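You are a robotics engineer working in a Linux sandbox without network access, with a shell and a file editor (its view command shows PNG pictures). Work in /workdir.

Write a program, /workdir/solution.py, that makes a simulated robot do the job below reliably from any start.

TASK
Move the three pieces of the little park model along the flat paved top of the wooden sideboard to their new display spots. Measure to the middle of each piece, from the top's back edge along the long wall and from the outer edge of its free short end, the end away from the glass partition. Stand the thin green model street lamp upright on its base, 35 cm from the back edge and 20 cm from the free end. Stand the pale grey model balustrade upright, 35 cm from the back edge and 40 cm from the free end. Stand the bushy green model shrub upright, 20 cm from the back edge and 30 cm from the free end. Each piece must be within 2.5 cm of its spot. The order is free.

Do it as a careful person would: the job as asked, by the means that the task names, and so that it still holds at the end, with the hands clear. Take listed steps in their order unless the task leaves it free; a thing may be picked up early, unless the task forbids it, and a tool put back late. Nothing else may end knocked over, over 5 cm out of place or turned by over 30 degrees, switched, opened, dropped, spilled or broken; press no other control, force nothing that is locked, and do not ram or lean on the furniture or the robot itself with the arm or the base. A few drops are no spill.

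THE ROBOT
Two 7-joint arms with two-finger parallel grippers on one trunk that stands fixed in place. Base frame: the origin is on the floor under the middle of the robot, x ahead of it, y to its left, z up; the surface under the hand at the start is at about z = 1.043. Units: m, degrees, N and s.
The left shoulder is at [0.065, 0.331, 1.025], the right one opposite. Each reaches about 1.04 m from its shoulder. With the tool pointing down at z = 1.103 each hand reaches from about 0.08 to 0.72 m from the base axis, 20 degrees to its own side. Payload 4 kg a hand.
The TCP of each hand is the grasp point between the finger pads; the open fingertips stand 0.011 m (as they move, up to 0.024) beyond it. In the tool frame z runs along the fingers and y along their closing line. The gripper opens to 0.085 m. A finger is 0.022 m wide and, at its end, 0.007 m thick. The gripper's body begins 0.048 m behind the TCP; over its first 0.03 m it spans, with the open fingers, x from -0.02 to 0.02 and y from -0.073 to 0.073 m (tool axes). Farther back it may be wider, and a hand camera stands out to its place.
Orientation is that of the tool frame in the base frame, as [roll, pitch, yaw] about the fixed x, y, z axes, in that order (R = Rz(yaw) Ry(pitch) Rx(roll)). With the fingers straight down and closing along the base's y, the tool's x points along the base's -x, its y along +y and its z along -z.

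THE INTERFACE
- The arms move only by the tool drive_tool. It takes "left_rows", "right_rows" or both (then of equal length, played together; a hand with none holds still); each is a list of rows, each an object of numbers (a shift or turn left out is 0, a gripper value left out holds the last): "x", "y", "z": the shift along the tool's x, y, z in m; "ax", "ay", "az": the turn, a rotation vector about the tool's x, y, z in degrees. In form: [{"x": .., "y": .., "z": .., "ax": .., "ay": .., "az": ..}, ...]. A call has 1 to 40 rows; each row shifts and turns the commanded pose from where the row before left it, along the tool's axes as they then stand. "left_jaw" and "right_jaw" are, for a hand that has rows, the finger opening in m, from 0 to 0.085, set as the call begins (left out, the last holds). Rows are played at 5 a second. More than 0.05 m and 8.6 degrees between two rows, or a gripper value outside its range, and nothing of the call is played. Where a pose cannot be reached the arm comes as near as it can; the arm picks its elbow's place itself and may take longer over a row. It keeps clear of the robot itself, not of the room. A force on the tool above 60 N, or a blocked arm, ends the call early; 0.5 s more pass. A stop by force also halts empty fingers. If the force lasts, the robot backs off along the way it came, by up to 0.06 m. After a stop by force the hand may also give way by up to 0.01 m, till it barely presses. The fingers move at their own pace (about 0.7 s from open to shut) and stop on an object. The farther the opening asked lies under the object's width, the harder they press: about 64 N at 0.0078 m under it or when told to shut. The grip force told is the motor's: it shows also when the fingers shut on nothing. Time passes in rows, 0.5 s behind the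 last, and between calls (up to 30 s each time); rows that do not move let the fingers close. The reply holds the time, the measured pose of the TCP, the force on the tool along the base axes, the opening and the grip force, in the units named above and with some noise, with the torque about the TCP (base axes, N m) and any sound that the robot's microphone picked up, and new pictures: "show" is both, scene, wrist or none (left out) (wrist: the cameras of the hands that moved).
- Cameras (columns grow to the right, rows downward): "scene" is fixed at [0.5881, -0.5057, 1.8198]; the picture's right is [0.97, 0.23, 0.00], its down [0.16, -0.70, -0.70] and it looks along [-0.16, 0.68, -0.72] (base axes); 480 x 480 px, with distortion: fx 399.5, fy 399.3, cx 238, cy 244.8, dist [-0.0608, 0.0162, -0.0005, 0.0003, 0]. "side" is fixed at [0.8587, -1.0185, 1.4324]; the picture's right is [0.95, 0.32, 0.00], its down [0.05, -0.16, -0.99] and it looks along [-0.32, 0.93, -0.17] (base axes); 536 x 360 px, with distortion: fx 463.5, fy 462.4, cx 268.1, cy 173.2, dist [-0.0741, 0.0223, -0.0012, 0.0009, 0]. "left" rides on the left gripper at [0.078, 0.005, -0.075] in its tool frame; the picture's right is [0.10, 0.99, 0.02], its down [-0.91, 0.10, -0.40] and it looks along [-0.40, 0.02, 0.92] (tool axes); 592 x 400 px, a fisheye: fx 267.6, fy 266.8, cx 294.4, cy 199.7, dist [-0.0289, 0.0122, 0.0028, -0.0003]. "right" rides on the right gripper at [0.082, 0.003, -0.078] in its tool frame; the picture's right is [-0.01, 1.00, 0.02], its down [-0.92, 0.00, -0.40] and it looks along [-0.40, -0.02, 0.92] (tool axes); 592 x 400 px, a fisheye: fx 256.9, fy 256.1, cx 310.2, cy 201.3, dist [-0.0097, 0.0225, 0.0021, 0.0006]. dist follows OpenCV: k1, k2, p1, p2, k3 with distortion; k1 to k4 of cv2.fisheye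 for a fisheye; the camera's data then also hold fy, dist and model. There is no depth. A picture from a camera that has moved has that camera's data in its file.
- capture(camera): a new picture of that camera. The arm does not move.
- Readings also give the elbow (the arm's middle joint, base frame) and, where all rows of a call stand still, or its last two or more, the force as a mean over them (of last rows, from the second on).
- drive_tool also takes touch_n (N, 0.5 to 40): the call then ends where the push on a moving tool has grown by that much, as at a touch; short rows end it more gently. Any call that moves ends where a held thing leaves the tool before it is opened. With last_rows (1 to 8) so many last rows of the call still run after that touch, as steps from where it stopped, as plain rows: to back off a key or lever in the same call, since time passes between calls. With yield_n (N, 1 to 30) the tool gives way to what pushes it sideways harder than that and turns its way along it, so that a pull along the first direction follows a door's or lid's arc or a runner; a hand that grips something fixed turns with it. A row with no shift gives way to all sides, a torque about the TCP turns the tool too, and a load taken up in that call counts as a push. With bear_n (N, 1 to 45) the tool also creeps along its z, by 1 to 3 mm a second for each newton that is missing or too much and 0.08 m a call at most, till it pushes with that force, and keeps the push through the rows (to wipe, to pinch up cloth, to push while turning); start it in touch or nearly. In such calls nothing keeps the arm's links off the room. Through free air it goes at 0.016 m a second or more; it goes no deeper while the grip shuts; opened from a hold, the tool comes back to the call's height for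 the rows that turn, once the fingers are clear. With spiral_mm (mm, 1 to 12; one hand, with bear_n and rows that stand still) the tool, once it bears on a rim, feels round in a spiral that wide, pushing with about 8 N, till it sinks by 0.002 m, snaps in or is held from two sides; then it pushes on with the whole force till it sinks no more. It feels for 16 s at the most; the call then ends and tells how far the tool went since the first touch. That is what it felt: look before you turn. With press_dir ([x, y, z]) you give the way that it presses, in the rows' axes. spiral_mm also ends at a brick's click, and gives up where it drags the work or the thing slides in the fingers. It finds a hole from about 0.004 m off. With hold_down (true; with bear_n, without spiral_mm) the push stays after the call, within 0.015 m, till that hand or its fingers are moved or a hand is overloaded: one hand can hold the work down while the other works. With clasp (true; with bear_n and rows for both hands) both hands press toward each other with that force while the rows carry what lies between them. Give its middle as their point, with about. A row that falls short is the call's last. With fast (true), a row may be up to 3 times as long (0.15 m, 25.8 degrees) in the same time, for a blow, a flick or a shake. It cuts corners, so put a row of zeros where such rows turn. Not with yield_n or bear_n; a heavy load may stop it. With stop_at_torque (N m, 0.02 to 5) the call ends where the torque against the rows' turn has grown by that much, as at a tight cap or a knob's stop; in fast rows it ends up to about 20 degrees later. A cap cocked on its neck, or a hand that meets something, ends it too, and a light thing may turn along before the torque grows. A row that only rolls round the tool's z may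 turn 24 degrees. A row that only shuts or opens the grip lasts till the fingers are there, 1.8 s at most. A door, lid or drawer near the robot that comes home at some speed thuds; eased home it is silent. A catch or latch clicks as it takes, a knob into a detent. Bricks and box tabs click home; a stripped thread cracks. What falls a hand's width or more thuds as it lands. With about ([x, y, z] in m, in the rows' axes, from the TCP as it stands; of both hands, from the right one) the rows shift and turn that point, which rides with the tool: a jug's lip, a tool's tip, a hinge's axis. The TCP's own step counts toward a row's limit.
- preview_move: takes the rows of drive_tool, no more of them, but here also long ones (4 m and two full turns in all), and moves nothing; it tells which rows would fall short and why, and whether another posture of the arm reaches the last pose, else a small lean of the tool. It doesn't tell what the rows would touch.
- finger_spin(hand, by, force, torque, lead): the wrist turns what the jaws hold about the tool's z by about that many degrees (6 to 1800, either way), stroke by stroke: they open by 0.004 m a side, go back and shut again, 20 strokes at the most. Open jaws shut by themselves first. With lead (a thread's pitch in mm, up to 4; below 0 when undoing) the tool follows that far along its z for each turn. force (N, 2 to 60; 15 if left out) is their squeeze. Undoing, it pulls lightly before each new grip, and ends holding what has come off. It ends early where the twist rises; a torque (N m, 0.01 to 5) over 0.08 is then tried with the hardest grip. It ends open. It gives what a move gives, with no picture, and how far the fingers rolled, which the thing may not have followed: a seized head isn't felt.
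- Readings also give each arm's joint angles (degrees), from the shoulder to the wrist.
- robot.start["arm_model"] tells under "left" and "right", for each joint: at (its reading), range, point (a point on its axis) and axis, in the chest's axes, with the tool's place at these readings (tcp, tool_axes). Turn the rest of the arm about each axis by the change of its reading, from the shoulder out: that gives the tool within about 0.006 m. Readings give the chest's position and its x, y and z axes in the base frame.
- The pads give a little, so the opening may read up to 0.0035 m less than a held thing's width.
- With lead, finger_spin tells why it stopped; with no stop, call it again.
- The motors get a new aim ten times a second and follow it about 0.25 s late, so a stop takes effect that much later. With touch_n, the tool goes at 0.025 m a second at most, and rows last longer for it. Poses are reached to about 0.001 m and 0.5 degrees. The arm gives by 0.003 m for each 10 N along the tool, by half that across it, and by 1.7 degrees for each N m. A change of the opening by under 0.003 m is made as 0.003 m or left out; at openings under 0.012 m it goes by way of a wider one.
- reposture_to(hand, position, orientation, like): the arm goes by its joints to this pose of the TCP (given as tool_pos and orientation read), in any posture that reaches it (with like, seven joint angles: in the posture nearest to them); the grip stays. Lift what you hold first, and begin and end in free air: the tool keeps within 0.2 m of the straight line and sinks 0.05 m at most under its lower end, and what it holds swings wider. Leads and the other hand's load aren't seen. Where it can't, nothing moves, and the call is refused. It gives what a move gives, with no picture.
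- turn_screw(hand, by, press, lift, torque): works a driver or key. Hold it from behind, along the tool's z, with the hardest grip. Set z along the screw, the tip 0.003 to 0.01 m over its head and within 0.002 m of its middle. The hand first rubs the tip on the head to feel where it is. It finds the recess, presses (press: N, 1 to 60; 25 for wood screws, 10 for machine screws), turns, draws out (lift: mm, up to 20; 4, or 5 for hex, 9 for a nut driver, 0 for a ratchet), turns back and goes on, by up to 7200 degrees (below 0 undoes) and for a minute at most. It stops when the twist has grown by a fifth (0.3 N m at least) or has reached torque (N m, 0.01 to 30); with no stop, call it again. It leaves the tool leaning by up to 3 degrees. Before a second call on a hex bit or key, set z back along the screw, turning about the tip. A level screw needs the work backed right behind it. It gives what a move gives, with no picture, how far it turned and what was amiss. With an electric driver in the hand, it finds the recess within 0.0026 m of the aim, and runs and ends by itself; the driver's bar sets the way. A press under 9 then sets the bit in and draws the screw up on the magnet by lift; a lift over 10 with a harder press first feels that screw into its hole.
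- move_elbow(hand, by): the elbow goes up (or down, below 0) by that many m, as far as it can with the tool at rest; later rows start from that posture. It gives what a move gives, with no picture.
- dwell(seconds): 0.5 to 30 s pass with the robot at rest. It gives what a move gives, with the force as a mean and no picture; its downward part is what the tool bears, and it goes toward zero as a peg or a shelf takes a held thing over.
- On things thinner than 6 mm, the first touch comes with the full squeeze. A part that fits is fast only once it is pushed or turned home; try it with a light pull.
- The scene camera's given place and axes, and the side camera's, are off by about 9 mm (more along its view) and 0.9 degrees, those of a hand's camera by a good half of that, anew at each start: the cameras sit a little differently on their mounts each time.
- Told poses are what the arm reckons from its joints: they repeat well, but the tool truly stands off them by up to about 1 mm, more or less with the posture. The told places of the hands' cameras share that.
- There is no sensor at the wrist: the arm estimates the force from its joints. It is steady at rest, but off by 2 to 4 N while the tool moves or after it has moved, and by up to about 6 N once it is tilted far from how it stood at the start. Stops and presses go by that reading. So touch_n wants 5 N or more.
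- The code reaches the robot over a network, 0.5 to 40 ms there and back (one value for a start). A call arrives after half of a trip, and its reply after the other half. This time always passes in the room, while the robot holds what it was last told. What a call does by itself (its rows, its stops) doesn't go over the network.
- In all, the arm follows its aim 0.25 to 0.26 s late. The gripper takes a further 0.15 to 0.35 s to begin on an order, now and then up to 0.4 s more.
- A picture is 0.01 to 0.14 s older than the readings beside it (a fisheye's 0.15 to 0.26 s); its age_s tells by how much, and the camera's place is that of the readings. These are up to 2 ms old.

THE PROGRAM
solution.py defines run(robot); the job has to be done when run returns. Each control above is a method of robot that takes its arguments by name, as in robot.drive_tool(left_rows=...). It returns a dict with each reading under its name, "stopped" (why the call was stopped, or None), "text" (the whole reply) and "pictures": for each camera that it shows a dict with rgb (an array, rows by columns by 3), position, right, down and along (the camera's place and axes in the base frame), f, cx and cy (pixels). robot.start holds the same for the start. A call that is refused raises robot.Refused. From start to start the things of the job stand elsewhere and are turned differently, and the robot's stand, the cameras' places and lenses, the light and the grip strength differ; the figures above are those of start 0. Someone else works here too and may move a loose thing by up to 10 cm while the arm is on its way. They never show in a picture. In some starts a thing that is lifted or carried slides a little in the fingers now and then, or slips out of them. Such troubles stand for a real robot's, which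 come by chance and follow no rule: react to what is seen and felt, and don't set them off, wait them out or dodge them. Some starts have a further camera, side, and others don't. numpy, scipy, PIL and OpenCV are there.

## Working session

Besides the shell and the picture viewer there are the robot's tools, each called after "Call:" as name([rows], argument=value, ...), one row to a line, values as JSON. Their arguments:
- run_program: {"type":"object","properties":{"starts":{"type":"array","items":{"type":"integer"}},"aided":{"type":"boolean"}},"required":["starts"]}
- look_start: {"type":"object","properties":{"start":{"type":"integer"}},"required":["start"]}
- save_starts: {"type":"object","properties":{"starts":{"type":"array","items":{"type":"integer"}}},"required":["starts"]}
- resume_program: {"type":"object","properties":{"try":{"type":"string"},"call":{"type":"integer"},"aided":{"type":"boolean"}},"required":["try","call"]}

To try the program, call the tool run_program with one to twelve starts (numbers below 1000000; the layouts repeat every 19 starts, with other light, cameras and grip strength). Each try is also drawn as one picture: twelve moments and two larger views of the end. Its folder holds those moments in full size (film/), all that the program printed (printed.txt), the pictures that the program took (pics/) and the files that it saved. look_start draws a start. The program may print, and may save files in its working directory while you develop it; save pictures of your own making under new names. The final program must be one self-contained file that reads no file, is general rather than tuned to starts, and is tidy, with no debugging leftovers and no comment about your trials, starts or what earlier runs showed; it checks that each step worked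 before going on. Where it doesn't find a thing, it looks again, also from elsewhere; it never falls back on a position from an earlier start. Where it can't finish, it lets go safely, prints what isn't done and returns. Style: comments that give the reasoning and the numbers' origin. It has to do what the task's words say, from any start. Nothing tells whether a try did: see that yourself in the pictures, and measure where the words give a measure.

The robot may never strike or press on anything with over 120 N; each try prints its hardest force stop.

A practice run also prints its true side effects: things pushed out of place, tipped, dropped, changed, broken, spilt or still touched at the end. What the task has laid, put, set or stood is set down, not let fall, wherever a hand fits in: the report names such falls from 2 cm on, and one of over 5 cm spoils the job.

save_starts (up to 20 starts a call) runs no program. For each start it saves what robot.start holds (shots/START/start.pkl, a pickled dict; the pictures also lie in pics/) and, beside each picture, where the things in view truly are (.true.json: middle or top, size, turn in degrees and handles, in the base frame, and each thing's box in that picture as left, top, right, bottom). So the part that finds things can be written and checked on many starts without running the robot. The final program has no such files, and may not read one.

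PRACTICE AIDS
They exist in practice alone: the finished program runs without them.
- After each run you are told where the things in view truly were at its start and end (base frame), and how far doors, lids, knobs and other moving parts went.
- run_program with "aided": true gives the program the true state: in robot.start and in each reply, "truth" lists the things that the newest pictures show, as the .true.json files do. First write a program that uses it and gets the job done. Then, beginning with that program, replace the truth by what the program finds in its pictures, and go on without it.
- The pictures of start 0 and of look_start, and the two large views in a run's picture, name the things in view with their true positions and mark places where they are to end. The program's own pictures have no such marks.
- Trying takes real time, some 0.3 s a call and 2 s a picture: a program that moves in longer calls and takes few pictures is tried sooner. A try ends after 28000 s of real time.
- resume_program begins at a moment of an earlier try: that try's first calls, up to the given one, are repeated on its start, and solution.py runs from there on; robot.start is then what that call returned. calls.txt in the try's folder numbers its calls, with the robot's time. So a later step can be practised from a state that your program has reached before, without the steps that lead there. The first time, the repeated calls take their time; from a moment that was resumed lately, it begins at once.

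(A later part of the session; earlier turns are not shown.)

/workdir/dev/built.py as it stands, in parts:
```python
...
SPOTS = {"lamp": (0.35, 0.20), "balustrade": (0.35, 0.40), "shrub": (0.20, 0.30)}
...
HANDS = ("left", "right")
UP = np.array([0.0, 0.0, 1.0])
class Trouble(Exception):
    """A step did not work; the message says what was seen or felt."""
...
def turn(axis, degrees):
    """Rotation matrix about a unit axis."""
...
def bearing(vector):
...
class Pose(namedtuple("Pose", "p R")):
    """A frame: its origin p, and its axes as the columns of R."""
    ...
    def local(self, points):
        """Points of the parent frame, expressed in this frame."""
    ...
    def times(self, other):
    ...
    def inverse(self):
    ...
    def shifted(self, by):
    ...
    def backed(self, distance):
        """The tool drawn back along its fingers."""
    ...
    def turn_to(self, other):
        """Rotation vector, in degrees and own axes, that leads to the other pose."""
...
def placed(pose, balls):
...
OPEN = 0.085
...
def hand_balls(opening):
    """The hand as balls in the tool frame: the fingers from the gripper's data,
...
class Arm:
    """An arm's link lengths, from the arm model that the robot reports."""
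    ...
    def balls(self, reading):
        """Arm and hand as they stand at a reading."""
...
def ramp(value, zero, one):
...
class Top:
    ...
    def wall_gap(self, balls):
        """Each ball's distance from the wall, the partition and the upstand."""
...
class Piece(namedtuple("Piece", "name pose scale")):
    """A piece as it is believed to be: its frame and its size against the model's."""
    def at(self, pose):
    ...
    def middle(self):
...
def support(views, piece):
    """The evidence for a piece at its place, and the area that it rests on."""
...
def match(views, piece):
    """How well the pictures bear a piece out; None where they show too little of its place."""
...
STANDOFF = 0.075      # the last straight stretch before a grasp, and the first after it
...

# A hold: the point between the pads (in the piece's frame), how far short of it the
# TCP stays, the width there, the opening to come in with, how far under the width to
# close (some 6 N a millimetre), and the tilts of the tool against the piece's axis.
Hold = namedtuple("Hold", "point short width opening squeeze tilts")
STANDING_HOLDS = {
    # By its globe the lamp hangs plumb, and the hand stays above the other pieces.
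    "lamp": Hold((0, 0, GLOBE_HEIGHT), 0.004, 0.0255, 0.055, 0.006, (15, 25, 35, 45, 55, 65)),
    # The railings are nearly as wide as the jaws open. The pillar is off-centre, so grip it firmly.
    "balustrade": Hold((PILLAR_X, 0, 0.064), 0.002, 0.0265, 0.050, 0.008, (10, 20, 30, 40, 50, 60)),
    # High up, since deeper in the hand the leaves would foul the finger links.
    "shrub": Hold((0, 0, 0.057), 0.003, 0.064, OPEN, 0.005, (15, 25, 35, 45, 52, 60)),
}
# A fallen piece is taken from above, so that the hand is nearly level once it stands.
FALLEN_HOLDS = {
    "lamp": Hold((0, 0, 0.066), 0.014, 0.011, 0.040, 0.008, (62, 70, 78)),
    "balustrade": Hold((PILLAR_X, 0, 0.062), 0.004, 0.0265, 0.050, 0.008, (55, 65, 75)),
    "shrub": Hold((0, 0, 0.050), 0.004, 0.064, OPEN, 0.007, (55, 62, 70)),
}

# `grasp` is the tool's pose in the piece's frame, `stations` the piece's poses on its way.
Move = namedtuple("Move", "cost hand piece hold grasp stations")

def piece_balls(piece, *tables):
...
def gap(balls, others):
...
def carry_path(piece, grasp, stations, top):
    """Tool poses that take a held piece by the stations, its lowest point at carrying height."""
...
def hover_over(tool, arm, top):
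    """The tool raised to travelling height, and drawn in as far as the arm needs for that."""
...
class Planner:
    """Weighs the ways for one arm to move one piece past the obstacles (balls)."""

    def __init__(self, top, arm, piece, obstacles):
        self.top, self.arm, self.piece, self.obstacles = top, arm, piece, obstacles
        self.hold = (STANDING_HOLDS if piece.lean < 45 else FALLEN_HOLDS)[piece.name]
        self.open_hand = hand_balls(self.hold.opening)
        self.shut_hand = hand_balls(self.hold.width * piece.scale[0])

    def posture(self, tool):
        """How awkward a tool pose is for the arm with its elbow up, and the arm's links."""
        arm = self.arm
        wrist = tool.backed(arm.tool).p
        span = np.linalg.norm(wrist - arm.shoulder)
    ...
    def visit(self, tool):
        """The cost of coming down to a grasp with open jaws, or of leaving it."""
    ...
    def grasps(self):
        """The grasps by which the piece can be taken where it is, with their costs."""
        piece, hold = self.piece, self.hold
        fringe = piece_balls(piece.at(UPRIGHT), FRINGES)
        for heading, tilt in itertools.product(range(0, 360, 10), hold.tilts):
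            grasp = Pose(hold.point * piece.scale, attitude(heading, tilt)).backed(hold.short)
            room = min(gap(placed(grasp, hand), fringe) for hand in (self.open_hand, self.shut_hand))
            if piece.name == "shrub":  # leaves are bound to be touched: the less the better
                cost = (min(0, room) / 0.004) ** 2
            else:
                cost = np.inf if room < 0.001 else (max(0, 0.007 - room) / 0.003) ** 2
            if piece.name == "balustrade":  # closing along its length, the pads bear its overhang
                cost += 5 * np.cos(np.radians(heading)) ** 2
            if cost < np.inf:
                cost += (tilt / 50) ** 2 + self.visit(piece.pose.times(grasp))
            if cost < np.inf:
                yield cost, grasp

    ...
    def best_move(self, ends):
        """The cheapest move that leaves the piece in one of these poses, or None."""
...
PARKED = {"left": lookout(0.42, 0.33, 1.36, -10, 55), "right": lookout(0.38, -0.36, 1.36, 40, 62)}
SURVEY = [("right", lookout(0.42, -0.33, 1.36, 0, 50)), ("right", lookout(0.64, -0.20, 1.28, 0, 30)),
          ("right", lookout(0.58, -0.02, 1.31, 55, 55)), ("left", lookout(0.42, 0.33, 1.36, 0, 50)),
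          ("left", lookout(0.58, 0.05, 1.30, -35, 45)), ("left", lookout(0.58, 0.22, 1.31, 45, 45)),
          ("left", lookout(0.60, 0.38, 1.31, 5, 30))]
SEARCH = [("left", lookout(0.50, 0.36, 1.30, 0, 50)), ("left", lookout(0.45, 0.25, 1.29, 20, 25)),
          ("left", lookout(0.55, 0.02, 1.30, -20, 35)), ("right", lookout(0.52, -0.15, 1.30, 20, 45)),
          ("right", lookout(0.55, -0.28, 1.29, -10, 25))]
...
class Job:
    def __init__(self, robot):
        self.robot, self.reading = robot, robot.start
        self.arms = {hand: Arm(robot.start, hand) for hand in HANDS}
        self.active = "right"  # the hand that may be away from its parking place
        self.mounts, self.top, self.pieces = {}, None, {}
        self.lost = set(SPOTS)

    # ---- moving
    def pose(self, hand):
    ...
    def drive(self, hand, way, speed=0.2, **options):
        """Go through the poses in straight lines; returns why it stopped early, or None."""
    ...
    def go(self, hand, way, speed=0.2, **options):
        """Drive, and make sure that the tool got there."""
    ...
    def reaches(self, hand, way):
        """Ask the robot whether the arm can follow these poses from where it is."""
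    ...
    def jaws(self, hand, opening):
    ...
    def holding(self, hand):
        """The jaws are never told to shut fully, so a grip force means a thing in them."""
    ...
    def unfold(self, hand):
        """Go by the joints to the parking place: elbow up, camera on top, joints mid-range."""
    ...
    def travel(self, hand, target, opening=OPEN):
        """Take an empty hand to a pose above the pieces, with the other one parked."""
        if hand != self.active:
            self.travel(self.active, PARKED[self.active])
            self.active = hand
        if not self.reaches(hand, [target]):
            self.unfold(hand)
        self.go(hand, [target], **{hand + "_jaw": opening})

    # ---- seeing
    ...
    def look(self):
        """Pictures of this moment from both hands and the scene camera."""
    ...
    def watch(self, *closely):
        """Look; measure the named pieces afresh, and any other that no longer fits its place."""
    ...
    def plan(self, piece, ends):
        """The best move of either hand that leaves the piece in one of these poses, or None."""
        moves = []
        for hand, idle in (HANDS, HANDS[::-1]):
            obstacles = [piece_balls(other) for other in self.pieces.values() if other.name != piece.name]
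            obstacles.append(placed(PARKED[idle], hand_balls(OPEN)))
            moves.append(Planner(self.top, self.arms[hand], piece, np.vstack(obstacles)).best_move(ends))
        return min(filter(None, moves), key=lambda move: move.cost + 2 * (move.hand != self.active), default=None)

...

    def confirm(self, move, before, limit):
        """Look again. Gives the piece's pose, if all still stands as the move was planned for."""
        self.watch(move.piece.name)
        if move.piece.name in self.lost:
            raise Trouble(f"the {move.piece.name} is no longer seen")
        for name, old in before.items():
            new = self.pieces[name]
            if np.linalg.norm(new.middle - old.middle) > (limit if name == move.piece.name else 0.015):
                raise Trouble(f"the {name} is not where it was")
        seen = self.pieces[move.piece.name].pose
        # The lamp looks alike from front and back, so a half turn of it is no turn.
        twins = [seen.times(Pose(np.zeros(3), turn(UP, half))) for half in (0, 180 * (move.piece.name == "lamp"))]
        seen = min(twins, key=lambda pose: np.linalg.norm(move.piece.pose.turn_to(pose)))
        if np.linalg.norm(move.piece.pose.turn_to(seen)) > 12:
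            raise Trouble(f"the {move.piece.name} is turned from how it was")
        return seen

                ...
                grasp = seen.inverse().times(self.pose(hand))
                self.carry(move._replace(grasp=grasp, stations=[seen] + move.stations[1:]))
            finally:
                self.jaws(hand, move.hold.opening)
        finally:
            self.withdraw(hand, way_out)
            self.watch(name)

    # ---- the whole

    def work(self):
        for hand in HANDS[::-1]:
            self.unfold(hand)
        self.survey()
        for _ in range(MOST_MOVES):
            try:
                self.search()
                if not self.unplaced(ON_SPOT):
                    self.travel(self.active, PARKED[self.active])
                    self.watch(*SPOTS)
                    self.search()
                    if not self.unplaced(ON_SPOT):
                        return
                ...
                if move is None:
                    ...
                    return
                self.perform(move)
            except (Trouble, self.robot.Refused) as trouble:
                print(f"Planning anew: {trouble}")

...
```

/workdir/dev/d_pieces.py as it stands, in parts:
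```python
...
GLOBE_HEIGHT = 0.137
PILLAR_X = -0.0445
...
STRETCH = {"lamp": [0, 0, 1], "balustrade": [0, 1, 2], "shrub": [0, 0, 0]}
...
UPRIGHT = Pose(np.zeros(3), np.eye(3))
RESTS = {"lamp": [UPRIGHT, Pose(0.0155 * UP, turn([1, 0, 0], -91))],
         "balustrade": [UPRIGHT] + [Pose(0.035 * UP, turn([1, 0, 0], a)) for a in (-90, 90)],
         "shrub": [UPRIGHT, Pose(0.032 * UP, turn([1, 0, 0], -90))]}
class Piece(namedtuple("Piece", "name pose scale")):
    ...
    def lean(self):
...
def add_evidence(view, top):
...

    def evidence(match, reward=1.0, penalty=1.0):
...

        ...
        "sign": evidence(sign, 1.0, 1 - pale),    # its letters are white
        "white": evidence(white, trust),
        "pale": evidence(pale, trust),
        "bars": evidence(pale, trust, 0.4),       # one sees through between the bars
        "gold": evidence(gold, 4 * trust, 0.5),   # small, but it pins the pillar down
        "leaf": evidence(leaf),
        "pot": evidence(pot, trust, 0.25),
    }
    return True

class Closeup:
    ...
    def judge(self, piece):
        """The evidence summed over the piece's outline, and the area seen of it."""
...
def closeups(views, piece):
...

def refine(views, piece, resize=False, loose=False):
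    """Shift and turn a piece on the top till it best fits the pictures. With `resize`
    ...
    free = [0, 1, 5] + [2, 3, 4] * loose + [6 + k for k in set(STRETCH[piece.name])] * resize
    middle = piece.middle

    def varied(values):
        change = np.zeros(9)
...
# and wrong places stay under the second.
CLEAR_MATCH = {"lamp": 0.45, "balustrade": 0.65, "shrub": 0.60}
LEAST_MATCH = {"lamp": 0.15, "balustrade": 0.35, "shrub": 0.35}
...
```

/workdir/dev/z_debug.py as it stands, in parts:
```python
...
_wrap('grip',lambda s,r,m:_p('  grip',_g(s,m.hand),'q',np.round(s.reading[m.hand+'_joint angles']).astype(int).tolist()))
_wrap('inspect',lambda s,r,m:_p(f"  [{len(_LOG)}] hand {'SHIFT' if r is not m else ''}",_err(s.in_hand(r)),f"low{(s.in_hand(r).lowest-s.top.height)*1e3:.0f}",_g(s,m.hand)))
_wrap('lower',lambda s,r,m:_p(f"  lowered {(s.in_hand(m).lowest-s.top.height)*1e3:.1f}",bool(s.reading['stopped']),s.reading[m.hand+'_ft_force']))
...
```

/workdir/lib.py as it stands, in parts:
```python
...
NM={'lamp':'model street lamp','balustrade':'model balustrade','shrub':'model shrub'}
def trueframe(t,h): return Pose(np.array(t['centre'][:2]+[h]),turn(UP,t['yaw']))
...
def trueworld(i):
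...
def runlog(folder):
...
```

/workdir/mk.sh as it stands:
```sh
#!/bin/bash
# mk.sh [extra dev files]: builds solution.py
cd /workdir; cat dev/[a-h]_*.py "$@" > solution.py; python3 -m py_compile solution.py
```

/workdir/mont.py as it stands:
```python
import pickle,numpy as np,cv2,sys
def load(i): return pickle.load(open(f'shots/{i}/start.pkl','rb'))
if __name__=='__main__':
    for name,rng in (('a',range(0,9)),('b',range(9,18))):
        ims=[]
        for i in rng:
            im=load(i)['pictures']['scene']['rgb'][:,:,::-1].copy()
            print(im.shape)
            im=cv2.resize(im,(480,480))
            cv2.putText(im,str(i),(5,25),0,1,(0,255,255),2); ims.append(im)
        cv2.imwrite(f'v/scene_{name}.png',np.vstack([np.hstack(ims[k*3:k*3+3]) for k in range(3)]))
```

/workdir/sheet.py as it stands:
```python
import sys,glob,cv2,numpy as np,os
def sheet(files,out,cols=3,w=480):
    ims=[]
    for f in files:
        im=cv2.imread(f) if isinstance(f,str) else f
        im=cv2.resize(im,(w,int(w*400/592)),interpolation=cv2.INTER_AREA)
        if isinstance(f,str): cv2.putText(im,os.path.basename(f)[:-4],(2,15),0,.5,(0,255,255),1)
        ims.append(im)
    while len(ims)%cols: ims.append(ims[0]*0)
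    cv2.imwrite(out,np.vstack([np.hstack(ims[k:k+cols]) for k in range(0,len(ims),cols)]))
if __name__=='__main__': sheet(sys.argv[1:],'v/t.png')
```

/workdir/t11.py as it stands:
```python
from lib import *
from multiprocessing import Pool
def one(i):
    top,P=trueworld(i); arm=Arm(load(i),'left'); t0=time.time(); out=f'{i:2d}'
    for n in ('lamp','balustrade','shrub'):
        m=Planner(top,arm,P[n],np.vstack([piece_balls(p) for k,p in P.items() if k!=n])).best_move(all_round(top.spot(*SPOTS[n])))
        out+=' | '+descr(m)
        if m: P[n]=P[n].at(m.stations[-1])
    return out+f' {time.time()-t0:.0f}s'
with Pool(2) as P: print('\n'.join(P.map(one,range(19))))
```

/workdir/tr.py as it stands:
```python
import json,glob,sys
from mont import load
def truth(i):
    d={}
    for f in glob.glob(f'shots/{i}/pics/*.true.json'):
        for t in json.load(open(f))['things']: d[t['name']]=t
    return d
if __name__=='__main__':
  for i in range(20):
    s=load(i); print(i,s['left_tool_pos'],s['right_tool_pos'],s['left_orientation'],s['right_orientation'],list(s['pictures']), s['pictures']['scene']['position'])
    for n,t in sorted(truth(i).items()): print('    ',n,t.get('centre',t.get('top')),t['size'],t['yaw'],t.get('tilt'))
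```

View /workdir/v/t.png

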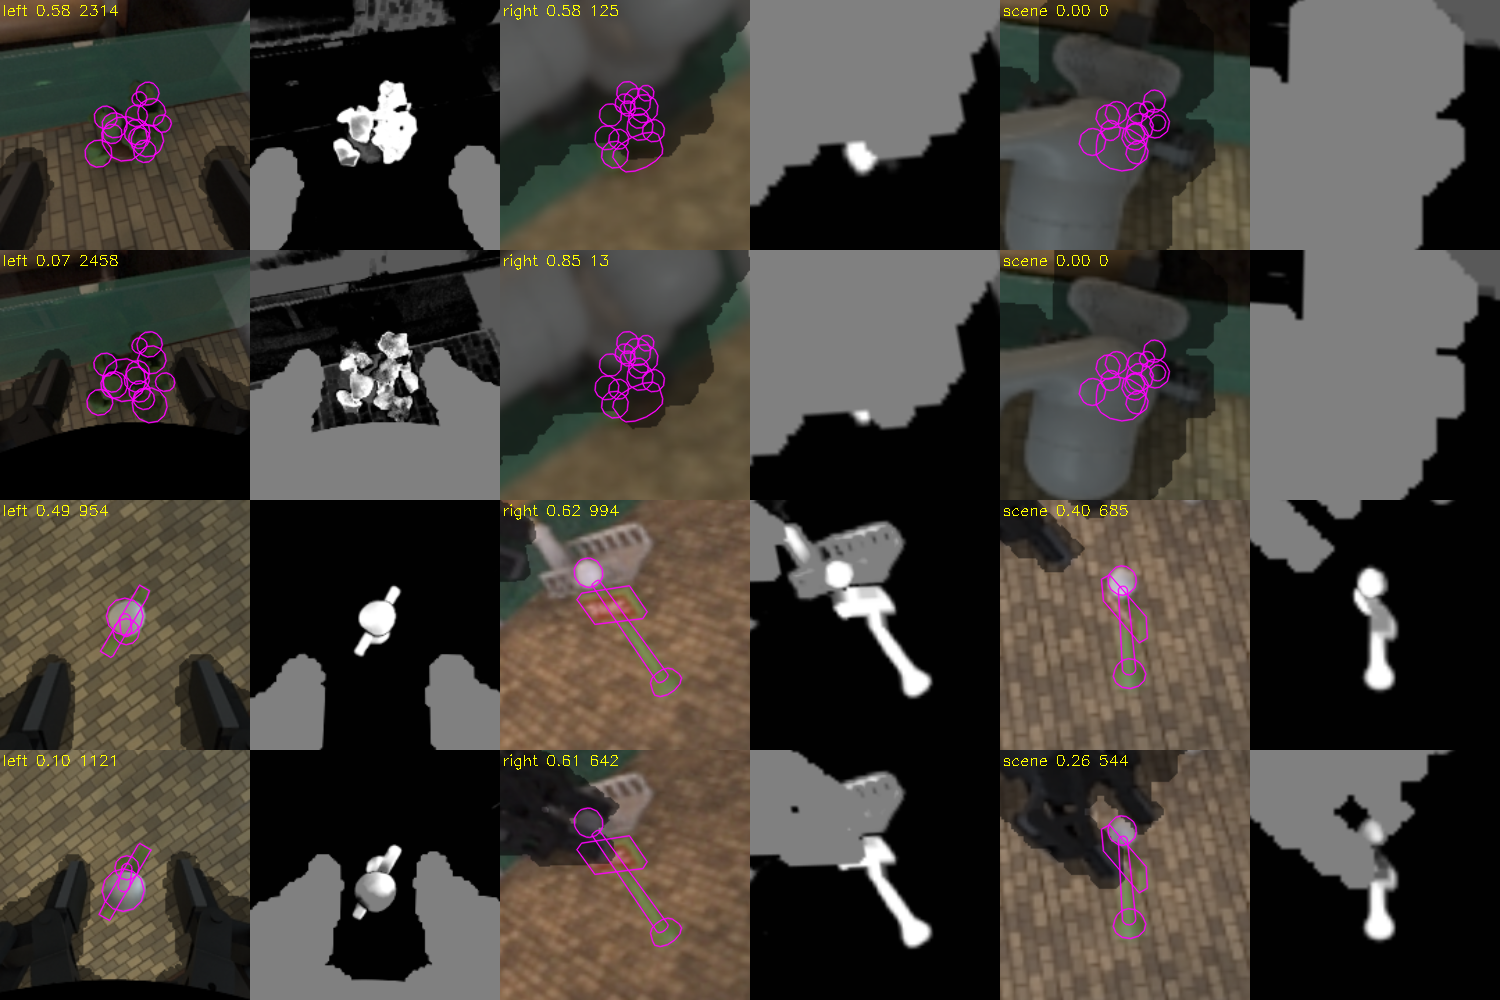

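```bash
cd /workdir && python3 - <<'E'
import re
p='dev/d_pieces.py'; s=open(p).read()
old=s[s.index("def refine("):s.index("    middle = piece.middle\n\n    def varied")]
new='''# What a fit may vary, of shift (0 to 2) and rotation vector (3 to 5).
ON_TOP, LIFTED, LEANING = [0, 1, 5], [0, 1, 2, 5], [0, 1, 2, 3, 4, 5]


def refine(views, piece, free=ON_TOP, resize=False):
    """Shift and turn a piece till it best fits the pictures; with `resize`, scale it too."""
    shots = closeups(views, piece)
    # Shift, rotation vector and scale factors, in steps that move an outline by some 3 mm.
    steps = np.array([0.003] * 3 + [3, 3, 6] + [0.04] * 3)
    free = free + [6 + k for k in set(STRETCH[piece.name])] * resize
'''
s=s.replace(old,new)
s=s.replace('''        "white": evidence(white, trust),
''','''        "white": evidence(white, trust, 1 - pale),  # shaded, the globe is merely pale
''')
s=s.replace('''        "leaf": evidence(leaf),
''','''        "leaf": evidence(leaf, 1.0, ramp(light, -1.3, -0.6)),  # deep shade has no colour
''')
open(p,'w').write(s)
E
cat t6.py; python3 t6.py 2>&1 | tail -16 | cut -c1-200
```

```text
from lib import *
from multiprocessing import Pool
cv2.setNumThreads(1)
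def one(i):
    V,h,pts=calviews(i); T=truth(i); top=gettop(i); V=[v for v in V[2:] if add_evidence(v,top)]; out=f'{i:2d}'; t0=time.time()
    for n in SPOTS:
        p=locate(V,top,n); t=T[NM[n]]
        out+=f" | {np.round((p.middle-t['centre'])[:2]*1e3).astype(int).tolist()} y{wrap(bearing(p.pose.R[:,0])-t['yaw']):.0f} l{p.lean:.0f} s{np.round((p.scale*SIZES[n]-t['size'])*1e3).astype(int).tolist()} q{match(V,p):.2f}".replace(', ',',')
    return out+f' {time.time()-t0:.0f}s'
with Pool(2) as P: print('\n'.join(P.map(one,IDS)))
 0 | [1,0] y-1 l0 s[-2,-1,1] q0.70 | [0,-1] y-0 l0 s[-1,-2,3] q0.88 | [-1,-1] y0 l0 s[1,1,1] q0.66 18s
 1 | [-1,-1] y-180 l0 s[-1,0,0] q0.62 | [-1,-1] y0 l0 s[-2,-3,3] q0.79 | [-1,-2] y-0 l0 s[0,0,0] q0.66 18s
 2 | [0,0] y-178 l0 s[-4,-2,3] q0.53 | [-1,-1] y-0 l0 s[0,-2,0] q0.86 | [0,-1] y-1 l0 s[1,1,0] q0.75 17s
 3 | [-1,0] y-175 l0 s[-6,-3,1] q0.48 | [-1,0] y-0 l0 s[-2,-2,2] q0.64 | [0,-1] y-0 l0 s[1,1,1] q0.76 17s
 4 | [0,-2] y179 l0 s[-3,-1,2] q0.71 | [-1,-1] y0 l0 s[0,-2,0] q0.70 | [0,-1] y-1 l0 s[-1,-1,0] q0.76 18s
 5 | [1,-1] y1 l0 s[-4,-1,1] q0.61 | [1,-1] y0 l0 s[-1,-3,1] q0.76 | [0,-4] y-0 l0 s[1,1,1] q0.69 17s
 6 | [0,-1] y-4 l0 s[1,0,-1] q0.60 | [-1,-3] y0 l0 s[-1,-3,2] q0.82 | [-1,-2] y-1 l0 s[1,1,2] q0.73 17s
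 7 | [0,-1] y179 l0 s[-5,-2,0] q0.74 | [0,-2] y0 l0 s[0,-1,3] q0.84 | [1,0] y-0 l0 s[1,1,1] q0.68 17s
 8 | [1,-2] y-1 l0 s[-4,-2,1] q0.77 | [0,-2] y0 l0 s[-2,-3,2] q0.79 | [1,-2] y-1 l0 s[1,1,2] q0.75 16s
 9 | [0,-1] y-0 l0 s[0,0,0] q0.58 | [-1,-2] y-1 l0 s[-1,-2,2] q0.88 | [-2,-1] y1 l0 s[0,0,0] q0.64 16s
11 | [1,0] y179 l0 s[-2,-1,1] q0.68 | [0,-1] y-0 l0 s[-1,-3,1] q0.78 | [2,0] y1 l0 s[2,2,2] q0.64 16s
13 | [0,0] y-2 l0 s[-1,0,1] q0.54 | [0,-1] y-0 l0 s[-1,-1,0] q0.78 | [2,-1] y-2 l0 s[0,0,0] q0.62 17s
```

```bash
cd /workdir && cat > t22.py <<'E'
from lib import *
import re,sys
for run in sys.argv[1:]:
    D,top,views=runlog(run); name=None
    for l in open(f'runs/{run}/dbg.txt'):
        if l.startswith('MOVE'): name=l.split()[1]
        m=re.match(r'\s+\[(\d+)\] hand',l)
        if not m: continue
        n=int(m[1]); V,T=views(n); t=T[NM[name]]
        b=Piece(name,trueframe(t,top.height+.018),D['scales'][name])
        sunk=b.at(b.pose.shifted(-.018*UP))
        slid=max((refine(V,s,LIFTED) for s in (b,sunk)),key=lambda p:support(V,p)[0])
        sw=refine(V,refine(V,slid,LEANING),LEANING)
        A=support(V,b)[1]
        print(n,name[:4],' '.join(f"{support(V,p)[0]/A:.2f}" for p in (b,slid,sw)),f"A{A:.0f}",np.round((slid.middle-t['centre'])*1e3),np.round((sw.middle-t['centre'])*1e3),f"lean {sw.lean:.0f}/{t['tilt']}")
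E
python3 t22.py 008_start1 008_start18
```

```text
20 lamp 0.45 0.49 0.49 A1609 [-0. -0.  2.] [0. 0. 2.] lean 1/1
23 lamp 0.59 0.62 0.62 A1644 [-0. -1.  1.] [ 0. -1.  1.] lean 0/1
26 lamp 0.54 0.58 0.58 A1614 [-0. -2.  2.] [ 0. -1.  3.] lean 1/1
41 shru 0.56 0.68 0.68 A3271 [-2. -1. -1.] [-2. -1. -1.] lean 0/1
44 shru 0.66 0.71 0.71 A3516 [-1. -1. -1.] [-1. -1. -1.] lean 0/0
47 shru 0.66 0.71 0.71 A3676 [-1. -2. -0.] [-1. -1. -0.] lean 1/0
50 shru 0.67 0.70 0.69 A3744 [-1. -0. -2.] [-1. -1. -1.] lean 1/1
65 balu 0.74 0.75 0.76 A4482 [ 0.  0. -0.] [ 1. -1.  0.] lean 1/0
80 balu 0.55 0.57 0.58 A7384 [ 0. -3.  0.] [ 1. -3.  0.] lean 3/0
83 balu 0.76 0.76 0.77 A7647 [-0. -1.  0.] [ 1. -2. -0.] lean 3/0
86 balu 0.63 0.89 0.89 A8342 [-0. -3.  1.] [-0. -2.  1.] lean 0/0
101 balu 0.85 0.88 0.88 A8336 [-0. -3.  0.] [-0. -2.  0.] lean 1/0
104 balu 0.85 0.87 0.88 A8323 [-0. -2.  1.] [-1. -2.  0.] lean 1/0
20 lamp 0.48 0.55 0.56 A1762 [-2.  3. -1.] [-2.  2. -2.] lean 1/1
23 lamp 0.44 0.52 0.53 A1774 [-2.  2. -2.] [-2.  2. -2.] lean 0/1
26 lamp 0.55 0.59 0.59 A1859 [-1.  1. -2.] [-1.  1. -1.] lean 1/0
29 lamp 0.63 0.65 0.65 A1798 [ 1.  2. -1.] [ 1.  2. -1.] lean 1/1
44 balu 0.82 0.85 0.85 A8437 [-2.  0. -0.] [-1.  1. -0.] lean 2/0
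47 balu 0.83 0.86 0.86 A8665 [-2.  1. -2.] [-0.  1. -1.] lean 3/0
122 shru 0.31 0.42 0.43 A2281 [-0.  3. -6.] [-0.  3. -6.] lean 4/0
125 shru 0.54 0.61 0.60 A2735 [-2.  2. -2.] [-2.  2. -1.] lean 2/0
128 shru 0.48 0.57 0.58 A3313 [ 0.  3. -4.] [ 0.  3. -4.] lean 4/0
131 shru 0.54 0.60 0.60 A3966 [ 1.  2. -4.] [ 1.  2. -4.] lean 2/0
```

```bash
cd /workdir && cat > t23.py <<'E'
from lib import *
def fk(s,h,q):
    m=s['arm_model'][h]; P=Pose(np.zeros(3),np.eye(3))
    for k in range(7):
        R=turn(m['axis'][k],q[k]-m['at'][k]); c=np.array(m['point'][k]); P=P.times(Pose(c-R@c,R))
    ch=Pose(np.array(s['chest position']),np.array(s['chest axes']).T)
    return ch.times(P).times(Pose(np.array(m['tcp']),np.array(m['tool_axes']).T))
for i in range(20):
    s=load(i); top,W=trueworld(i); ob=np.vstack([piece_balls(p) for p in W.values()]); out=f'{i:2d}'
    for h in HANDS:
        out+=f" {np.round(s[h+'_tool_pos'],2)} {np.round(s[h+'_joint angles']).astype(int)} gap{gap(Arm(s,h).balls(s),ob):.2f}"
    print(out,'lamp',W['lamp'].middle[:2].round(2))
E
python3 t23.py | cut -c1-200; ls runs/008_start1/film; cat runs/005_start0/printed.txt | head -20 | cut -c1-200
```

```text
 0 [0.34 0.31 1.24] [ 81 -10  62  73   9 111 164] gap0.22 [ 0.38 -0.01  1.24] [ 45  24   0  39   0 117 135] gap0.39 lamp [0.49 0.6 ]
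 1 [0.34 0.31 1.24] [ 97 -18  64  74  18 114 152] gap0.17 [ 0.37 -0.04  1.24] [ 43  20   0  45   0 115 138] gap0.28 lamp [0.52 0.27]
 2 [0.31 0.34 1.27] [ 77 -16  53  71  14 118 162] gap0.09 [ 0.5  -0.33  1.13] [  39   25   67   72  -23   97 -158] gap0.64 lamp [0.36 0.43]
 3 [0.3  0.23 1.23] [ 78 -11  43  78   8 109 146] gap0.21 [ 0.37 -0.09  1.24] [ 38  13   0  56   0 111 142] gap0.33 lamp [0.49 0.5 ]
 4 [0.29 0.24 1.24] [ 45  -7  18  77   2 110 155] gap0.21 [ 0.38 -0.03  1.24] [ 44  21   0  44   0 115 136] gap0.21 lamp [0.52 0.19]
 5 [0.29 0.24 1.27] [ 83 -10  47  71   8 116 147] gap0.24 [ 0.38 -0.01  1.24] [ 47  23   3  42  -2 115 136] gap0.36 lamp [0.5  0.41]
 6 [0.32 0.33 1.24] [ 91 -21  56  78  19 113 151] gap0.34 [ 0.38 -0.03  1.23] [ 44  21   2  46  -1 114 137] gap0.48 lamp [0.61 0.59]
 7 [0.34 0.31 1.25] [-101  -18  -69   70  -18  115 -155] gap0.23 [ 0.37 -0.05  1.25] [ 41  18   0  47   0 115 138] gap0.39 lamp [0.62 0.5 ]
 8 [0.29 0.24 1.24] [ 45  -8  19  78   2 109 154] gap0.32 [ 0.38 -0.    1.24] [ 46  24   0  40   0 116 134] gap0.47 lamp [0.64 0.47]
 9 [0.33 0.19 1.24] [ 28   1   1  69   0 110 152] gap0.19 [ 0.36 -0.12  1.24] [ 34  10  -2  59   0 111 145] gap0.27 lamp [0.53 0.16]
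10 [0.27 0.26 1.25] [ 60 -12  29  76   6 114 151] gap0.26 [ 0.5  -0.34  1.13] [  39   25   67   72  -23   97 -158] gap0.47 lamp [0.56 0.23]
11 [0.29 0.24 1.24] [ 99 -16  52  77  14 112 137] gap0.14 [ 0.37 -0.04  1.24] [ 44  19   3  46  -1 114 138] gap0.22 lamp [0.44 0.23]
12 [0.3  0.35 1.25] [ -54   -8  -39   74   -5  112 -167] gap0.25 [ 0.5  -0.34  1.13] [  39   25   67   72  -23   97 -158] gap0.63 lamp [0.52 0.55]
13 [0.33 0.18 1.25] [ 28   3  -1  65   0 112 150] gap0.24 [ 0.36 -0.11  1.25] [ 34  12  -4  54   1 114 143] gap0.34 lamp [0.59 0.22]
14 [0.22 0.64 1.25] [ -42    8   28   60   -4  113 -112] gap0.29 [ 0.5  -0.33  1.13] [  39   25   67   72  -23   97 -158] gap0.52 lamp [0.54 0.62]
15 [0.31 0.21 1.25] [ 56  -3  29  72   2 111 153] gap0.14 [ 0.37 -0.03  1.25] [ 44  22   2  42  -1 117 137] gap0.26 lamp [0.46 0.28]
16 [0.33 0.18 1.25] [ 29   2   0  68   0 110 151] gap0.14 [ 0.35 -0.12  1.27] [ 34  11  -1  52   0 118 145] gap0.32 lamp [0.48 0.23]
17 [0.31 0.34 1.24] [ -63   -9  -46   75   -7  111 -165] gap0.23 [ 0.38 -0.03  1.24] [ 44  21   0  43   0 116 136] gap0.48 lamp [0.8  0.59]
18 [0.28 0.25 1.25] [ 53 -10  25  77   4 112 153] gap0.32 [ 0.37 -0.06  1.25] [ 38  18  -5  48   2 115 138] gap0.31 lamp [0.6  0.44]
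19 [0.32 0.33 1.24] [ 77 -14  55  76  12 112 162] gap0.23 [ 0.37 -0.03  1.24] [ 43  20   0  44   0 115 137] gap0.41 lamp [0.49 0.6 ]
00_0s.png
01_26s.png
02_56s.png
03_75s.png
04_95s.png
05_106s.png
06_122s.png
07_135s.png
08_153s.png
09_179s.png
10_194s.png
11_208s.png
[58.3, -26.9, 19.6, 85.1, 37.3, 77.5, -30.9][58.4, -27.0, 19.5, 85.3, 37.5, 77.3, -31.2]
```

```bash
cd /workdir && cat > t24.py <<'E'
exec(open('t23.py').read().split('for i in range(20)')[0])
for i in range(20):
    s=load(i); top,W=trueworld(i); ob=np.vstack([piece_balls(p) for p in W.values()]); out=f'{i:2d}'
    for h in HANDS:
        q0=np.array(s[h+'_joint angles']); like=np.array([50,-25,25,85,25,75,-20.])
        def res(q):
            T=fk(s,h,q); return np.r_[(T.p-PARKED[h].p)*1e3,T.turn_to(PARKED[h]),(q-like)*.01]
        q1=least_squares(res,like).x
        P=[fk(s,h,q0+(q1-q0)*a) for a in np.linspace(0,1,30)]; B=[placed(p,hand_balls(OPEN)) for p in P]
        out+=f" | {h[0]} gap{min(gap(b,ob) for b in B):.2f} wall{min(top.wall_gap(b).min() for b in B):.2f} low{min((b[:,2]-b[:,3]).min() for b in B)-top.height:.2f}"
    L=[placed(p,hand_balls(OPEN)) for _,p in SURVEY+SEARCH]
    print(out,f"| lookouts wall{min(top.wall_gap(b).min() for b in L):.2f} gap{min(gap(b,ob) for b in L):.2f}")
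E
python3 t24.py
```

```text
 0 | l gap0.18 wall0.24 low0.18 | r gap0.39 wall0.41 low0.19 | lookouts wall0.16 gap0.15
 1 | l gap0.11 wall0.20 low0.18 | r gap0.28 wall0.47 low0.19 | lookouts wall0.18 gap0.11
 2 | l gap0.08 wall0.27 low0.20 | r gap0.66 wall0.37 low0.07 | lookouts wall0.21 gap0.14
 3 | l gap0.16 wall0.18 low0.19 | r gap0.33 wall0.49 low0.19 | lookouts wall0.12 gap0.14
 4 | l gap0.15 wall0.24 low0.19 | r gap0.21 wall0.42 low0.19 | lookouts wall0.17 gap0.10
 5 | l gap0.16 wall0.21 low0.21 | r gap0.36 wall0.41 low0.19 | lookouts wall0.15 gap0.10
 6 | l gap0.29 wall0.23 low0.19 | r gap0.48 wall0.50 low0.19 | lookouts wall0.21 gap0.18
 7 | l gap0.23 wall0.24 low0.19 | r gap0.39 wall0.51 low0.19 | lookouts wall0.21 gap0.12
 8 | l gap0.27 wall0.21 low0.19 | r gap0.47 wall0.51 low0.19 | lookouts wall0.20 gap0.12
 9 | l gap0.15 wall0.19 low0.19 | r gap0.27 wall0.51 low0.19 | lookouts wall0.13 gap0.11
10 | l gap0.17 wall0.24 low0.18 | r gap0.47 wall0.37 low0.06 | lookouts wall0.23 gap0.10
11 | l gap0.07 wall0.21 low0.18 | r gap0.22 wall0.48 low0.19 | lookouts wall0.16 gap0.09
12 | l gap0.23 wall0.20 low0.19 | r gap0.63 wall0.47 low0.07 | lookouts wall0.22 gap0.16
13 | l gap0.19 wall0.17 low0.19 | r gap0.34 wall0.51 low0.19 | lookouts wall0.12 gap0.10
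14 | l gap0.18 wall-0.02 low0.19 | r gap0.52 wall0.42 low0.07 | lookouts wall0.25 gap0.15
15 | l gap0.10 wall0.18 low0.19 | r gap0.26 wall0.46 low0.19 | lookouts wall0.12 gap0.09
16 | l gap0.11 wall0.19 low0.19 | r gap0.32 wall0.46 low0.22 | lookouts wall0.13 gap0.08
17 | l gap0.22 wall0.23 low0.19 | r gap0.48 wall0.53 low0.19 | lookouts wall0.24 gap0.22
18 | l gap0.22 wall0.21 low0.19 | r gap0.31 wall0.48 low0.19 | lookouts wall0.16 gap0.10
19 | l gap0.19 wall0.24 low0.18 | r gap0.41 wall0.42 low0.19 | lookouts wall0.16 gap0.15
```

```bash
cd /workdir && cat > t25.py <<'E'
exec(open('t23.py').read().split('for i in range(20)')[0])
i=14;h='left'
s=load(i); top,W=trueworld(i)
print(s['left_orientation'],top.frame.local(s['left_tool_pos']),top.length, s['left_elbow'])
q0=np.array(s[h+'_joint angles']); like=np.array([50,-25,25,85,25,75,-20.])
def res(q):
    T=fk(s,h,q); return np.r_[(T.p-PARKED[h].p)*1e3,T.turn_to(PARKED[h]),(q-like)*.01]
q1=least_squares(res,like).x
for a in np.linspace(0,1,11):
    p=fk(s,h,q0+(q1-q0)*a); print(p.p.round(2),top.wall_gap(placed(p,hand_balls(OPEN))).min().round(3))
E
python3 t25.py; python3 sheet.py shots/14/pics/000_scene.png shots/14/pics/000_left.png shots/14/pics/000_right.png
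```

```text
[-180.0, 0.0, 180.0] [-0.73915422  0.90622123  0.2014    ] 0.938 [0.1012, 0.3761, 1.4409]
[0.21 0.64 1.25] -0.02
[0.25 0.62 1.26] 0.004
[0.28 0.6  1.27] 0.019
[0.31 0.58 1.28] 0.036
[0.33 0.55 1.29] 0.055
[0.36 0.52 1.3 ] 0.084
[0.38 0.49 1.31] 0.123
[0.4  0.46 1.32] 0.168
[0.41 0.42 1.33] 0.209
[0.42 0.37 1.35] 0.252
[0.42 0.33 1.36] 0.273
```

View /workdir/v/t.png

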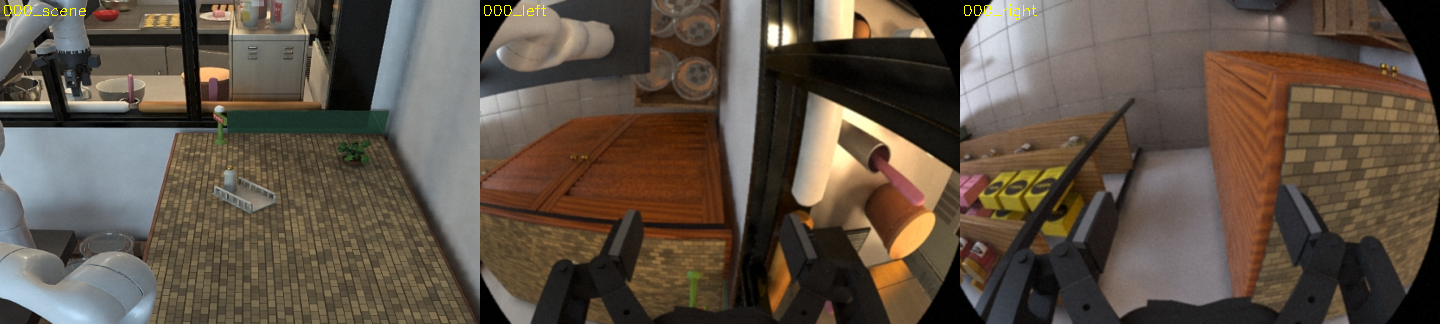

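```bash
cd /workdir && python3 - <<'E'
def sub(p,a,b,new):
    s=open(p).read(); i=s.index(a); j=s.index(b,i); open(p,'w').write(s[:i]+new+s[j:])
def rep(p,a,b):
    s=open(p).read(); assert s.count(a)==1,(a,s.count(a)); open(p,'w').write(s.replace(a,b))
open('ed.py','w').write('''def sub(p,a,b,new):
    p='dev/'+p+'.py'; s=open(p).read(); i=s.index(a); j=s.index(b,i) if b else len(s); open(p,'w').write(s[:i]+new+s[j:])
def rep(p,a,b):
    p='dev/'+p+'.py'; s=open(p).read(); assert s.count(a)==1,(a,s.count(a)); open(p,'w').write(s.replace(a,b))
''')
from ed import *
sub('e_plan','# A hold:','# `grasp` is','''# A hold: the point between the pads (in the piece's frame), how far short of it the
# TCP stays, the width there, the opening to come in with, the least grip force,
# and the tilts of the tool against the piece's axis.
Hold = namedtuple("Hold", "point short width opening force tilts")
LIGHT, FIRM = 14, 35  # newtons; the jaws' lightest grip is about 20
STANDING_HOLDS = {
    # By its globe the lamp hangs plumb, and the hand stays above the other pieces.
    "lamp": Hold((0, 0, GLOBE_HEIGHT), 0.004, 0.0245, 0.055, LIGHT, (15, 25, 35, 45, 55, 65)),
    # The railings are nearly as wide as the jaws open. The pillar is off-centre, so grip it firmly.
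    "balustrade": Hold((PILLAR_X, 0, 0.064), 0.002, 0.0260, 0.050, FIRM, (10, 20, 30, 40, 50, 60)),
    # High up, since deeper in the hand the leaves would foul the finger links.
    "shrub": Hold((0, 0, 0.057), 0.003, 0.062, OPEN, LIGHT, (15, 25, 35, 45, 52, 60)),
}
# A fallen piece is taken from above, so that the hand is nearly level once it stands.
FALLEN_HOLDS = {
    "lamp": Hold((0, 0, 0.066), 0.014, 0.011, 0.040, FIRM, (62, 70, 78)),
    "balustrade": Hold((PILLAR_X, 0, 0.062), 0.004, 0.0260, 0.050, FIRM, (55, 65, 75)),
    "shrub": Hold((0, 0, 0.050), 0.004, 0.062, OPEN, LIGHT, (55, 62, 70)),
}

''')
rep('e_plan','''    """Weighs the ways for one arm to move one piece past the obstacles (balls)."""

    def __init__(self, top, arm, piece, obstacles):
        self.top, self.arm, self.piece, self.obstacles = top, arm, piece, obstacles
''','''    """Weighs the ways for one arm to move one piece past the obstacles (balls),
    shunning grasps like those of the moves that have failed."""

    def __init__(self, top, arm, piece, obstacles, failed):
        self.top, self.arm, self.piece, self.obstacles = top, arm, piece, obstacles
        self.shunned = [move.grasp for move in failed if (move.hand, move.piece.name) == (arm.hand, piece.name)]
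''')
rep('e_plan','''                cost += (tilt / 50) ** 2 + self.visit(piece.pose.times(grasp))
''','''                failures = sum(np.linalg.norm(grasp.turn_to(other)) < 25 for other in self.shunned)
                cost += 2 * failures ** 3  # once may be chance, twice hardly
                cost += (tilt / 50) ** 2 + self.visit(piece.pose.times(grasp))
''')
rep('f_job','''        self.lost = set(SPOTS)
''','''        self.lost, self.failed = set(SPOTS), []
''')
rep('f_job','''            moves.append(Planner(self.top, self.arms[hand], piece, np.vstack(obstacles)).best_move(ends))
''','''            planner = Planner(self.top, self.arms[hand], piece, np.vstack(obstacles), self.failed)
            moves.append(planner.best_move(ends))
''')
rep('f_job','''        if not self.reaches(hand, [target]):
            self.unfold(hand)
''','''        if not self.reaches(hand, [target]):
            self.drive(hand, [PARKED[hand]])  # away from the walls first: a move by the joints swings wide
            self.unfold(hand)
''')
sub('f_job','    def confirm(','    # ---- the whole','''    def confirm(self, move, before, shaded=False):
        """Look again. Gives the piece's pose, if all still stands as the move was planned for.
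        Once the hand shades the piece its colours fade, and only a new place for it counts."""
        name = move.piece.name
        self.watch(name)
        if shaded:
            self.lost.discard(name)
        if name in self.lost:
            raise Trouble(f"the {name} is no longer seen")
        for other, old in before.items():
            # The open jaws have some 12 mm to spare on each side.
            if np.linalg.norm(self.pieces[other].middle - old.middle) > (0.010 if other == name else 0.015):
                raise Trouble(f"the {other} is not where it was")
        seen = self.pieces[name].pose
        # The lamp looks alike from front and back, so a half turn of it is no turn.
        twins = [seen.times(Pose(np.zeros(3), turn(UP, half))) for half in (0, 180 * (name == "lamp"))]
        seen = min(twins, key=lambda pose: np.linalg.norm(move.piece.pose.turn_to(pose)))
        if np.linalg.norm(move.piece.pose.turn_to(seen)) > 12 and not shaded:
            raise Trouble(f"the {name} is turned from how it was")
        return seen

    def grip(self, move):
        """Close step by step till the hold's force is felt, and check the width of what is held."""
        hand, hold = move.hand, move.hold
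        expected = hold.width * move.piece.scale[0]
        margin = 0.005 + 0.1 * expected  # the pads give, and the size is known to some percent
        # The force is at its most 10 mm under the width, and the jaws' least step is 3 mm.
        for asked in np.arange(expected - 0.005, max(expected - margin - 0.010, 0.001), -0.0035):
            width = self.jaws(hand, asked)
            if self.reading[hand + "_gripper_force"] > hold.force or width - asked > 0.010:
                break
        if not self.holding(hand) or abs(width - expected) > margin:
            raise Trouble(f"no proper grip on the {move.piece.name}: the jaws stand at {width * 1000:.0f} mm")

    def in_hand(self, move):
        return move.piece.at(self.pose(move.hand).times(move.grasp.inverse()))

    def headroom(self, move):
        """How far the held piece hangs above the top."""
        return self.in_hand(move).lowest - self.top.height

    def inspect(self, move):
        """The move with its grasp as the pictures now show it: the piece may have slid or swung."""
        tool = self.pose(move.hand)
        seen = locate_held(self.look(), self.in_hand(move), tool, self.headroom(move))
        return move if seen is None else move._replace(grasp=seen.pose.inverse().times(tool))

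    def carry(self, move):
        """Lift the piece and take it along its route, looking at it after each leg.
        Whatever happens on the way, it is on the top again when this returns."""
        hand, name = move.hand, move.piece.name
        path = carry_path(move.piece, move.grasp, move.stations, self.top)
        legs = [path[:1]] + [path[k:k + 6] for k in range(1, len(path), 6)]
        try:
            for leg in legs:
                self.go(hand, leg, 0.04 if leg is legs[0] else 0.10)
                if not self.holding(hand):
                    raise Trouble(f"the {name} has left the fingers")
                move = self.inspect(move)
                if leg is not legs[-1] and self.headroom(move) < 0.006:  # it would soon drag
                    self.square(move, self.resting(self.in_hand(move)).pose)
                    raise Trouble(f"the {name} has slid in the fingers")
            self.square(move, move.stations[-1])
        finally:
            if self.holding(hand):
                self.lower(move)
            self.pieces[name] = self.resting(self.in_hand(move))

    def square(self, move, end):
        """Make up for any shift in the hand, so that the piece hangs just over its end pose."""
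        height = np.clip(self.headroom(move), 0.004, 0.012)
        self.go(move.hand, [end.times(move.grasp).shifted(height * UP)], 0.04)

    def resting(self, piece):
        """The nearest way of resting on the top for a piece that is let go."""
        rest = max(RESTS[piece.name], key=lambda rest: rest.R[2] @ piece.pose.R[2])
        yaw = bearing(piece.pose.R[:, 0]) if rest is UPRIGHT else bearing(piece.pose.R[:, 2]) - bearing(rest.R[:, 2])
        return piece.at(Pose(np.append(piece.pose.p[:2], self.top.height), turn(UP, yaw)).times(rest))

    def lower(self, move):
        """Sink slowly till the top takes the piece. The force reading drifts by some
        newtons, so a touch that comes too high counts only if it comes again."""
        for _ in range(2):
            bottom = self.pose(move.hand).shifted(-(max(self.headroom(move), 0) + 0.008) * UP)
            touched = self.drive(move.hand, [bottom], 0.008, touch_n=6)
            if not touched or self.headroom(move) < 0.004 or not self.holding(move.hand):
                break

    def withdraw(self, hand, distance):
        """Draw the open hand straight back, and only then up."""
        near = self.pose(hand).backed(distance)
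        self.drive(hand, [near], 0.06)
        self.drive(hand, [hover_over(near, self.arms[hand], self.top)], 0.15)

    def perform(self, move):
        hand, name, before = move.hand, move.piece.name, dict(self.pieces)
        tool, last = (station.times(move.grasp) for station in (move.stations[0], move.stations[-1]))
        self.travel(hand, hover_over(tool.backed(STANDOFF), self.arms[hand], self.top), move.hold.opening)
        route = carry_path(move.piece, move.grasp, move.stations, self.top)[::3]
        if not self.reaches(hand, [tool.backed(STANDOFF), tool, *route, last, last.backed(STANDOFF)]):
            raise Trouble(f"the {hand} arm can't follow the route")
        self.confirm(move, before)
        try:
            self.go(hand, [tool.backed(STANDOFF)], 0.08)
            seen = self.confirm(move, before)
            tool = Pose(seen.times(move.grasp).p, tool.R)
            self.go(hand, [tool.backed(STANDOFF), tool], 0.025, touch_n=9)
            self.confirm(move, dict(self.pieces), shaded=True)
            try:
                self.grip(move)
                grasp = seen.inverse().times(self.pose(hand))
                self.carry(move._replace(grasp=grasp, stations=[seen] + move.stations[1:]))
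            finally:
                self.jaws(hand, move.hold.opening)
                tool = self.pose(hand)
        finally:
            self.withdraw(hand, max(0, STANDOFF + tool.local(self.pose(hand).p)[2]))
            self.watch(name)

''')
rep('f_job','''                self.perform(move)
            except (Trouble, self.robot.Refused) as trouble:
''','''                self.failed.append(move)  # until it has worked
                self.perform(move)
                self.failed.pop()
            except (Trouble, self.robot.Refused) as trouble:
''')
rep('d_pieces','''"balustrade": 0.65, "shrub": 0.60}''','''"balustrade": 0.60, "shrub": 0.52}''')
s=open('dev/d_pieces.py').read()
s+='''

def locate_held(views, piece, tool, headroom):
    """A held piece as these pictures show it, or None. From where it is believed to
    be it may have slid down as far as the top, or swung about the jaws' closing line."""
    shots = closeups(views, piece)

    def score(option):
        return sum(shot.judge(option)[0] for shot in shots)

    def slipped(drop, swing):
        pivot = tool.times(Pose(np.zeros(3), turn([0, 1, 0], swing))).times(tool.inverse())
        return piece.at(pivot.times(piece.pose.shifted(-drop * UP)))

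    drops = np.linspace(0, headroom, 5)
    slid = refine(views, max((slipped(drop, 0) for drop in drops), key=score), LIFTED)
    swings = [slipped(drop, swing) for drop in drops for swing in range(-40, 41, 4)]
    swung = refine(views, max([slid] + swings, key=score), LEANING)
    total, area = support(views, slid)
    # With more freedom a fit always gains a hundredth or so; only a clear gain means a lean.
    seen = swung if score(swung) > total + 0.04 * area else slid
    return seen if (match(views, seen) or 0) > LEAST_MATCH[piece.name] else None
'''
open('dev/d_pieces.py','w').write(s)
rep('z_debug',"hand {'SHIFT' if r is not m else ''}","hand {'UNSEEN' if r is m else ''}")
E
./mk.sh dev/z_debug.py; grep -n "Planner(" t11.py
```

```text
6:        m=Planner(top,arm,P[n],np.vstack([piece_balls(p) for k,p in P.items() if k!=n])).best_move(all_round(top.spot(*SPOTS[n])))
```

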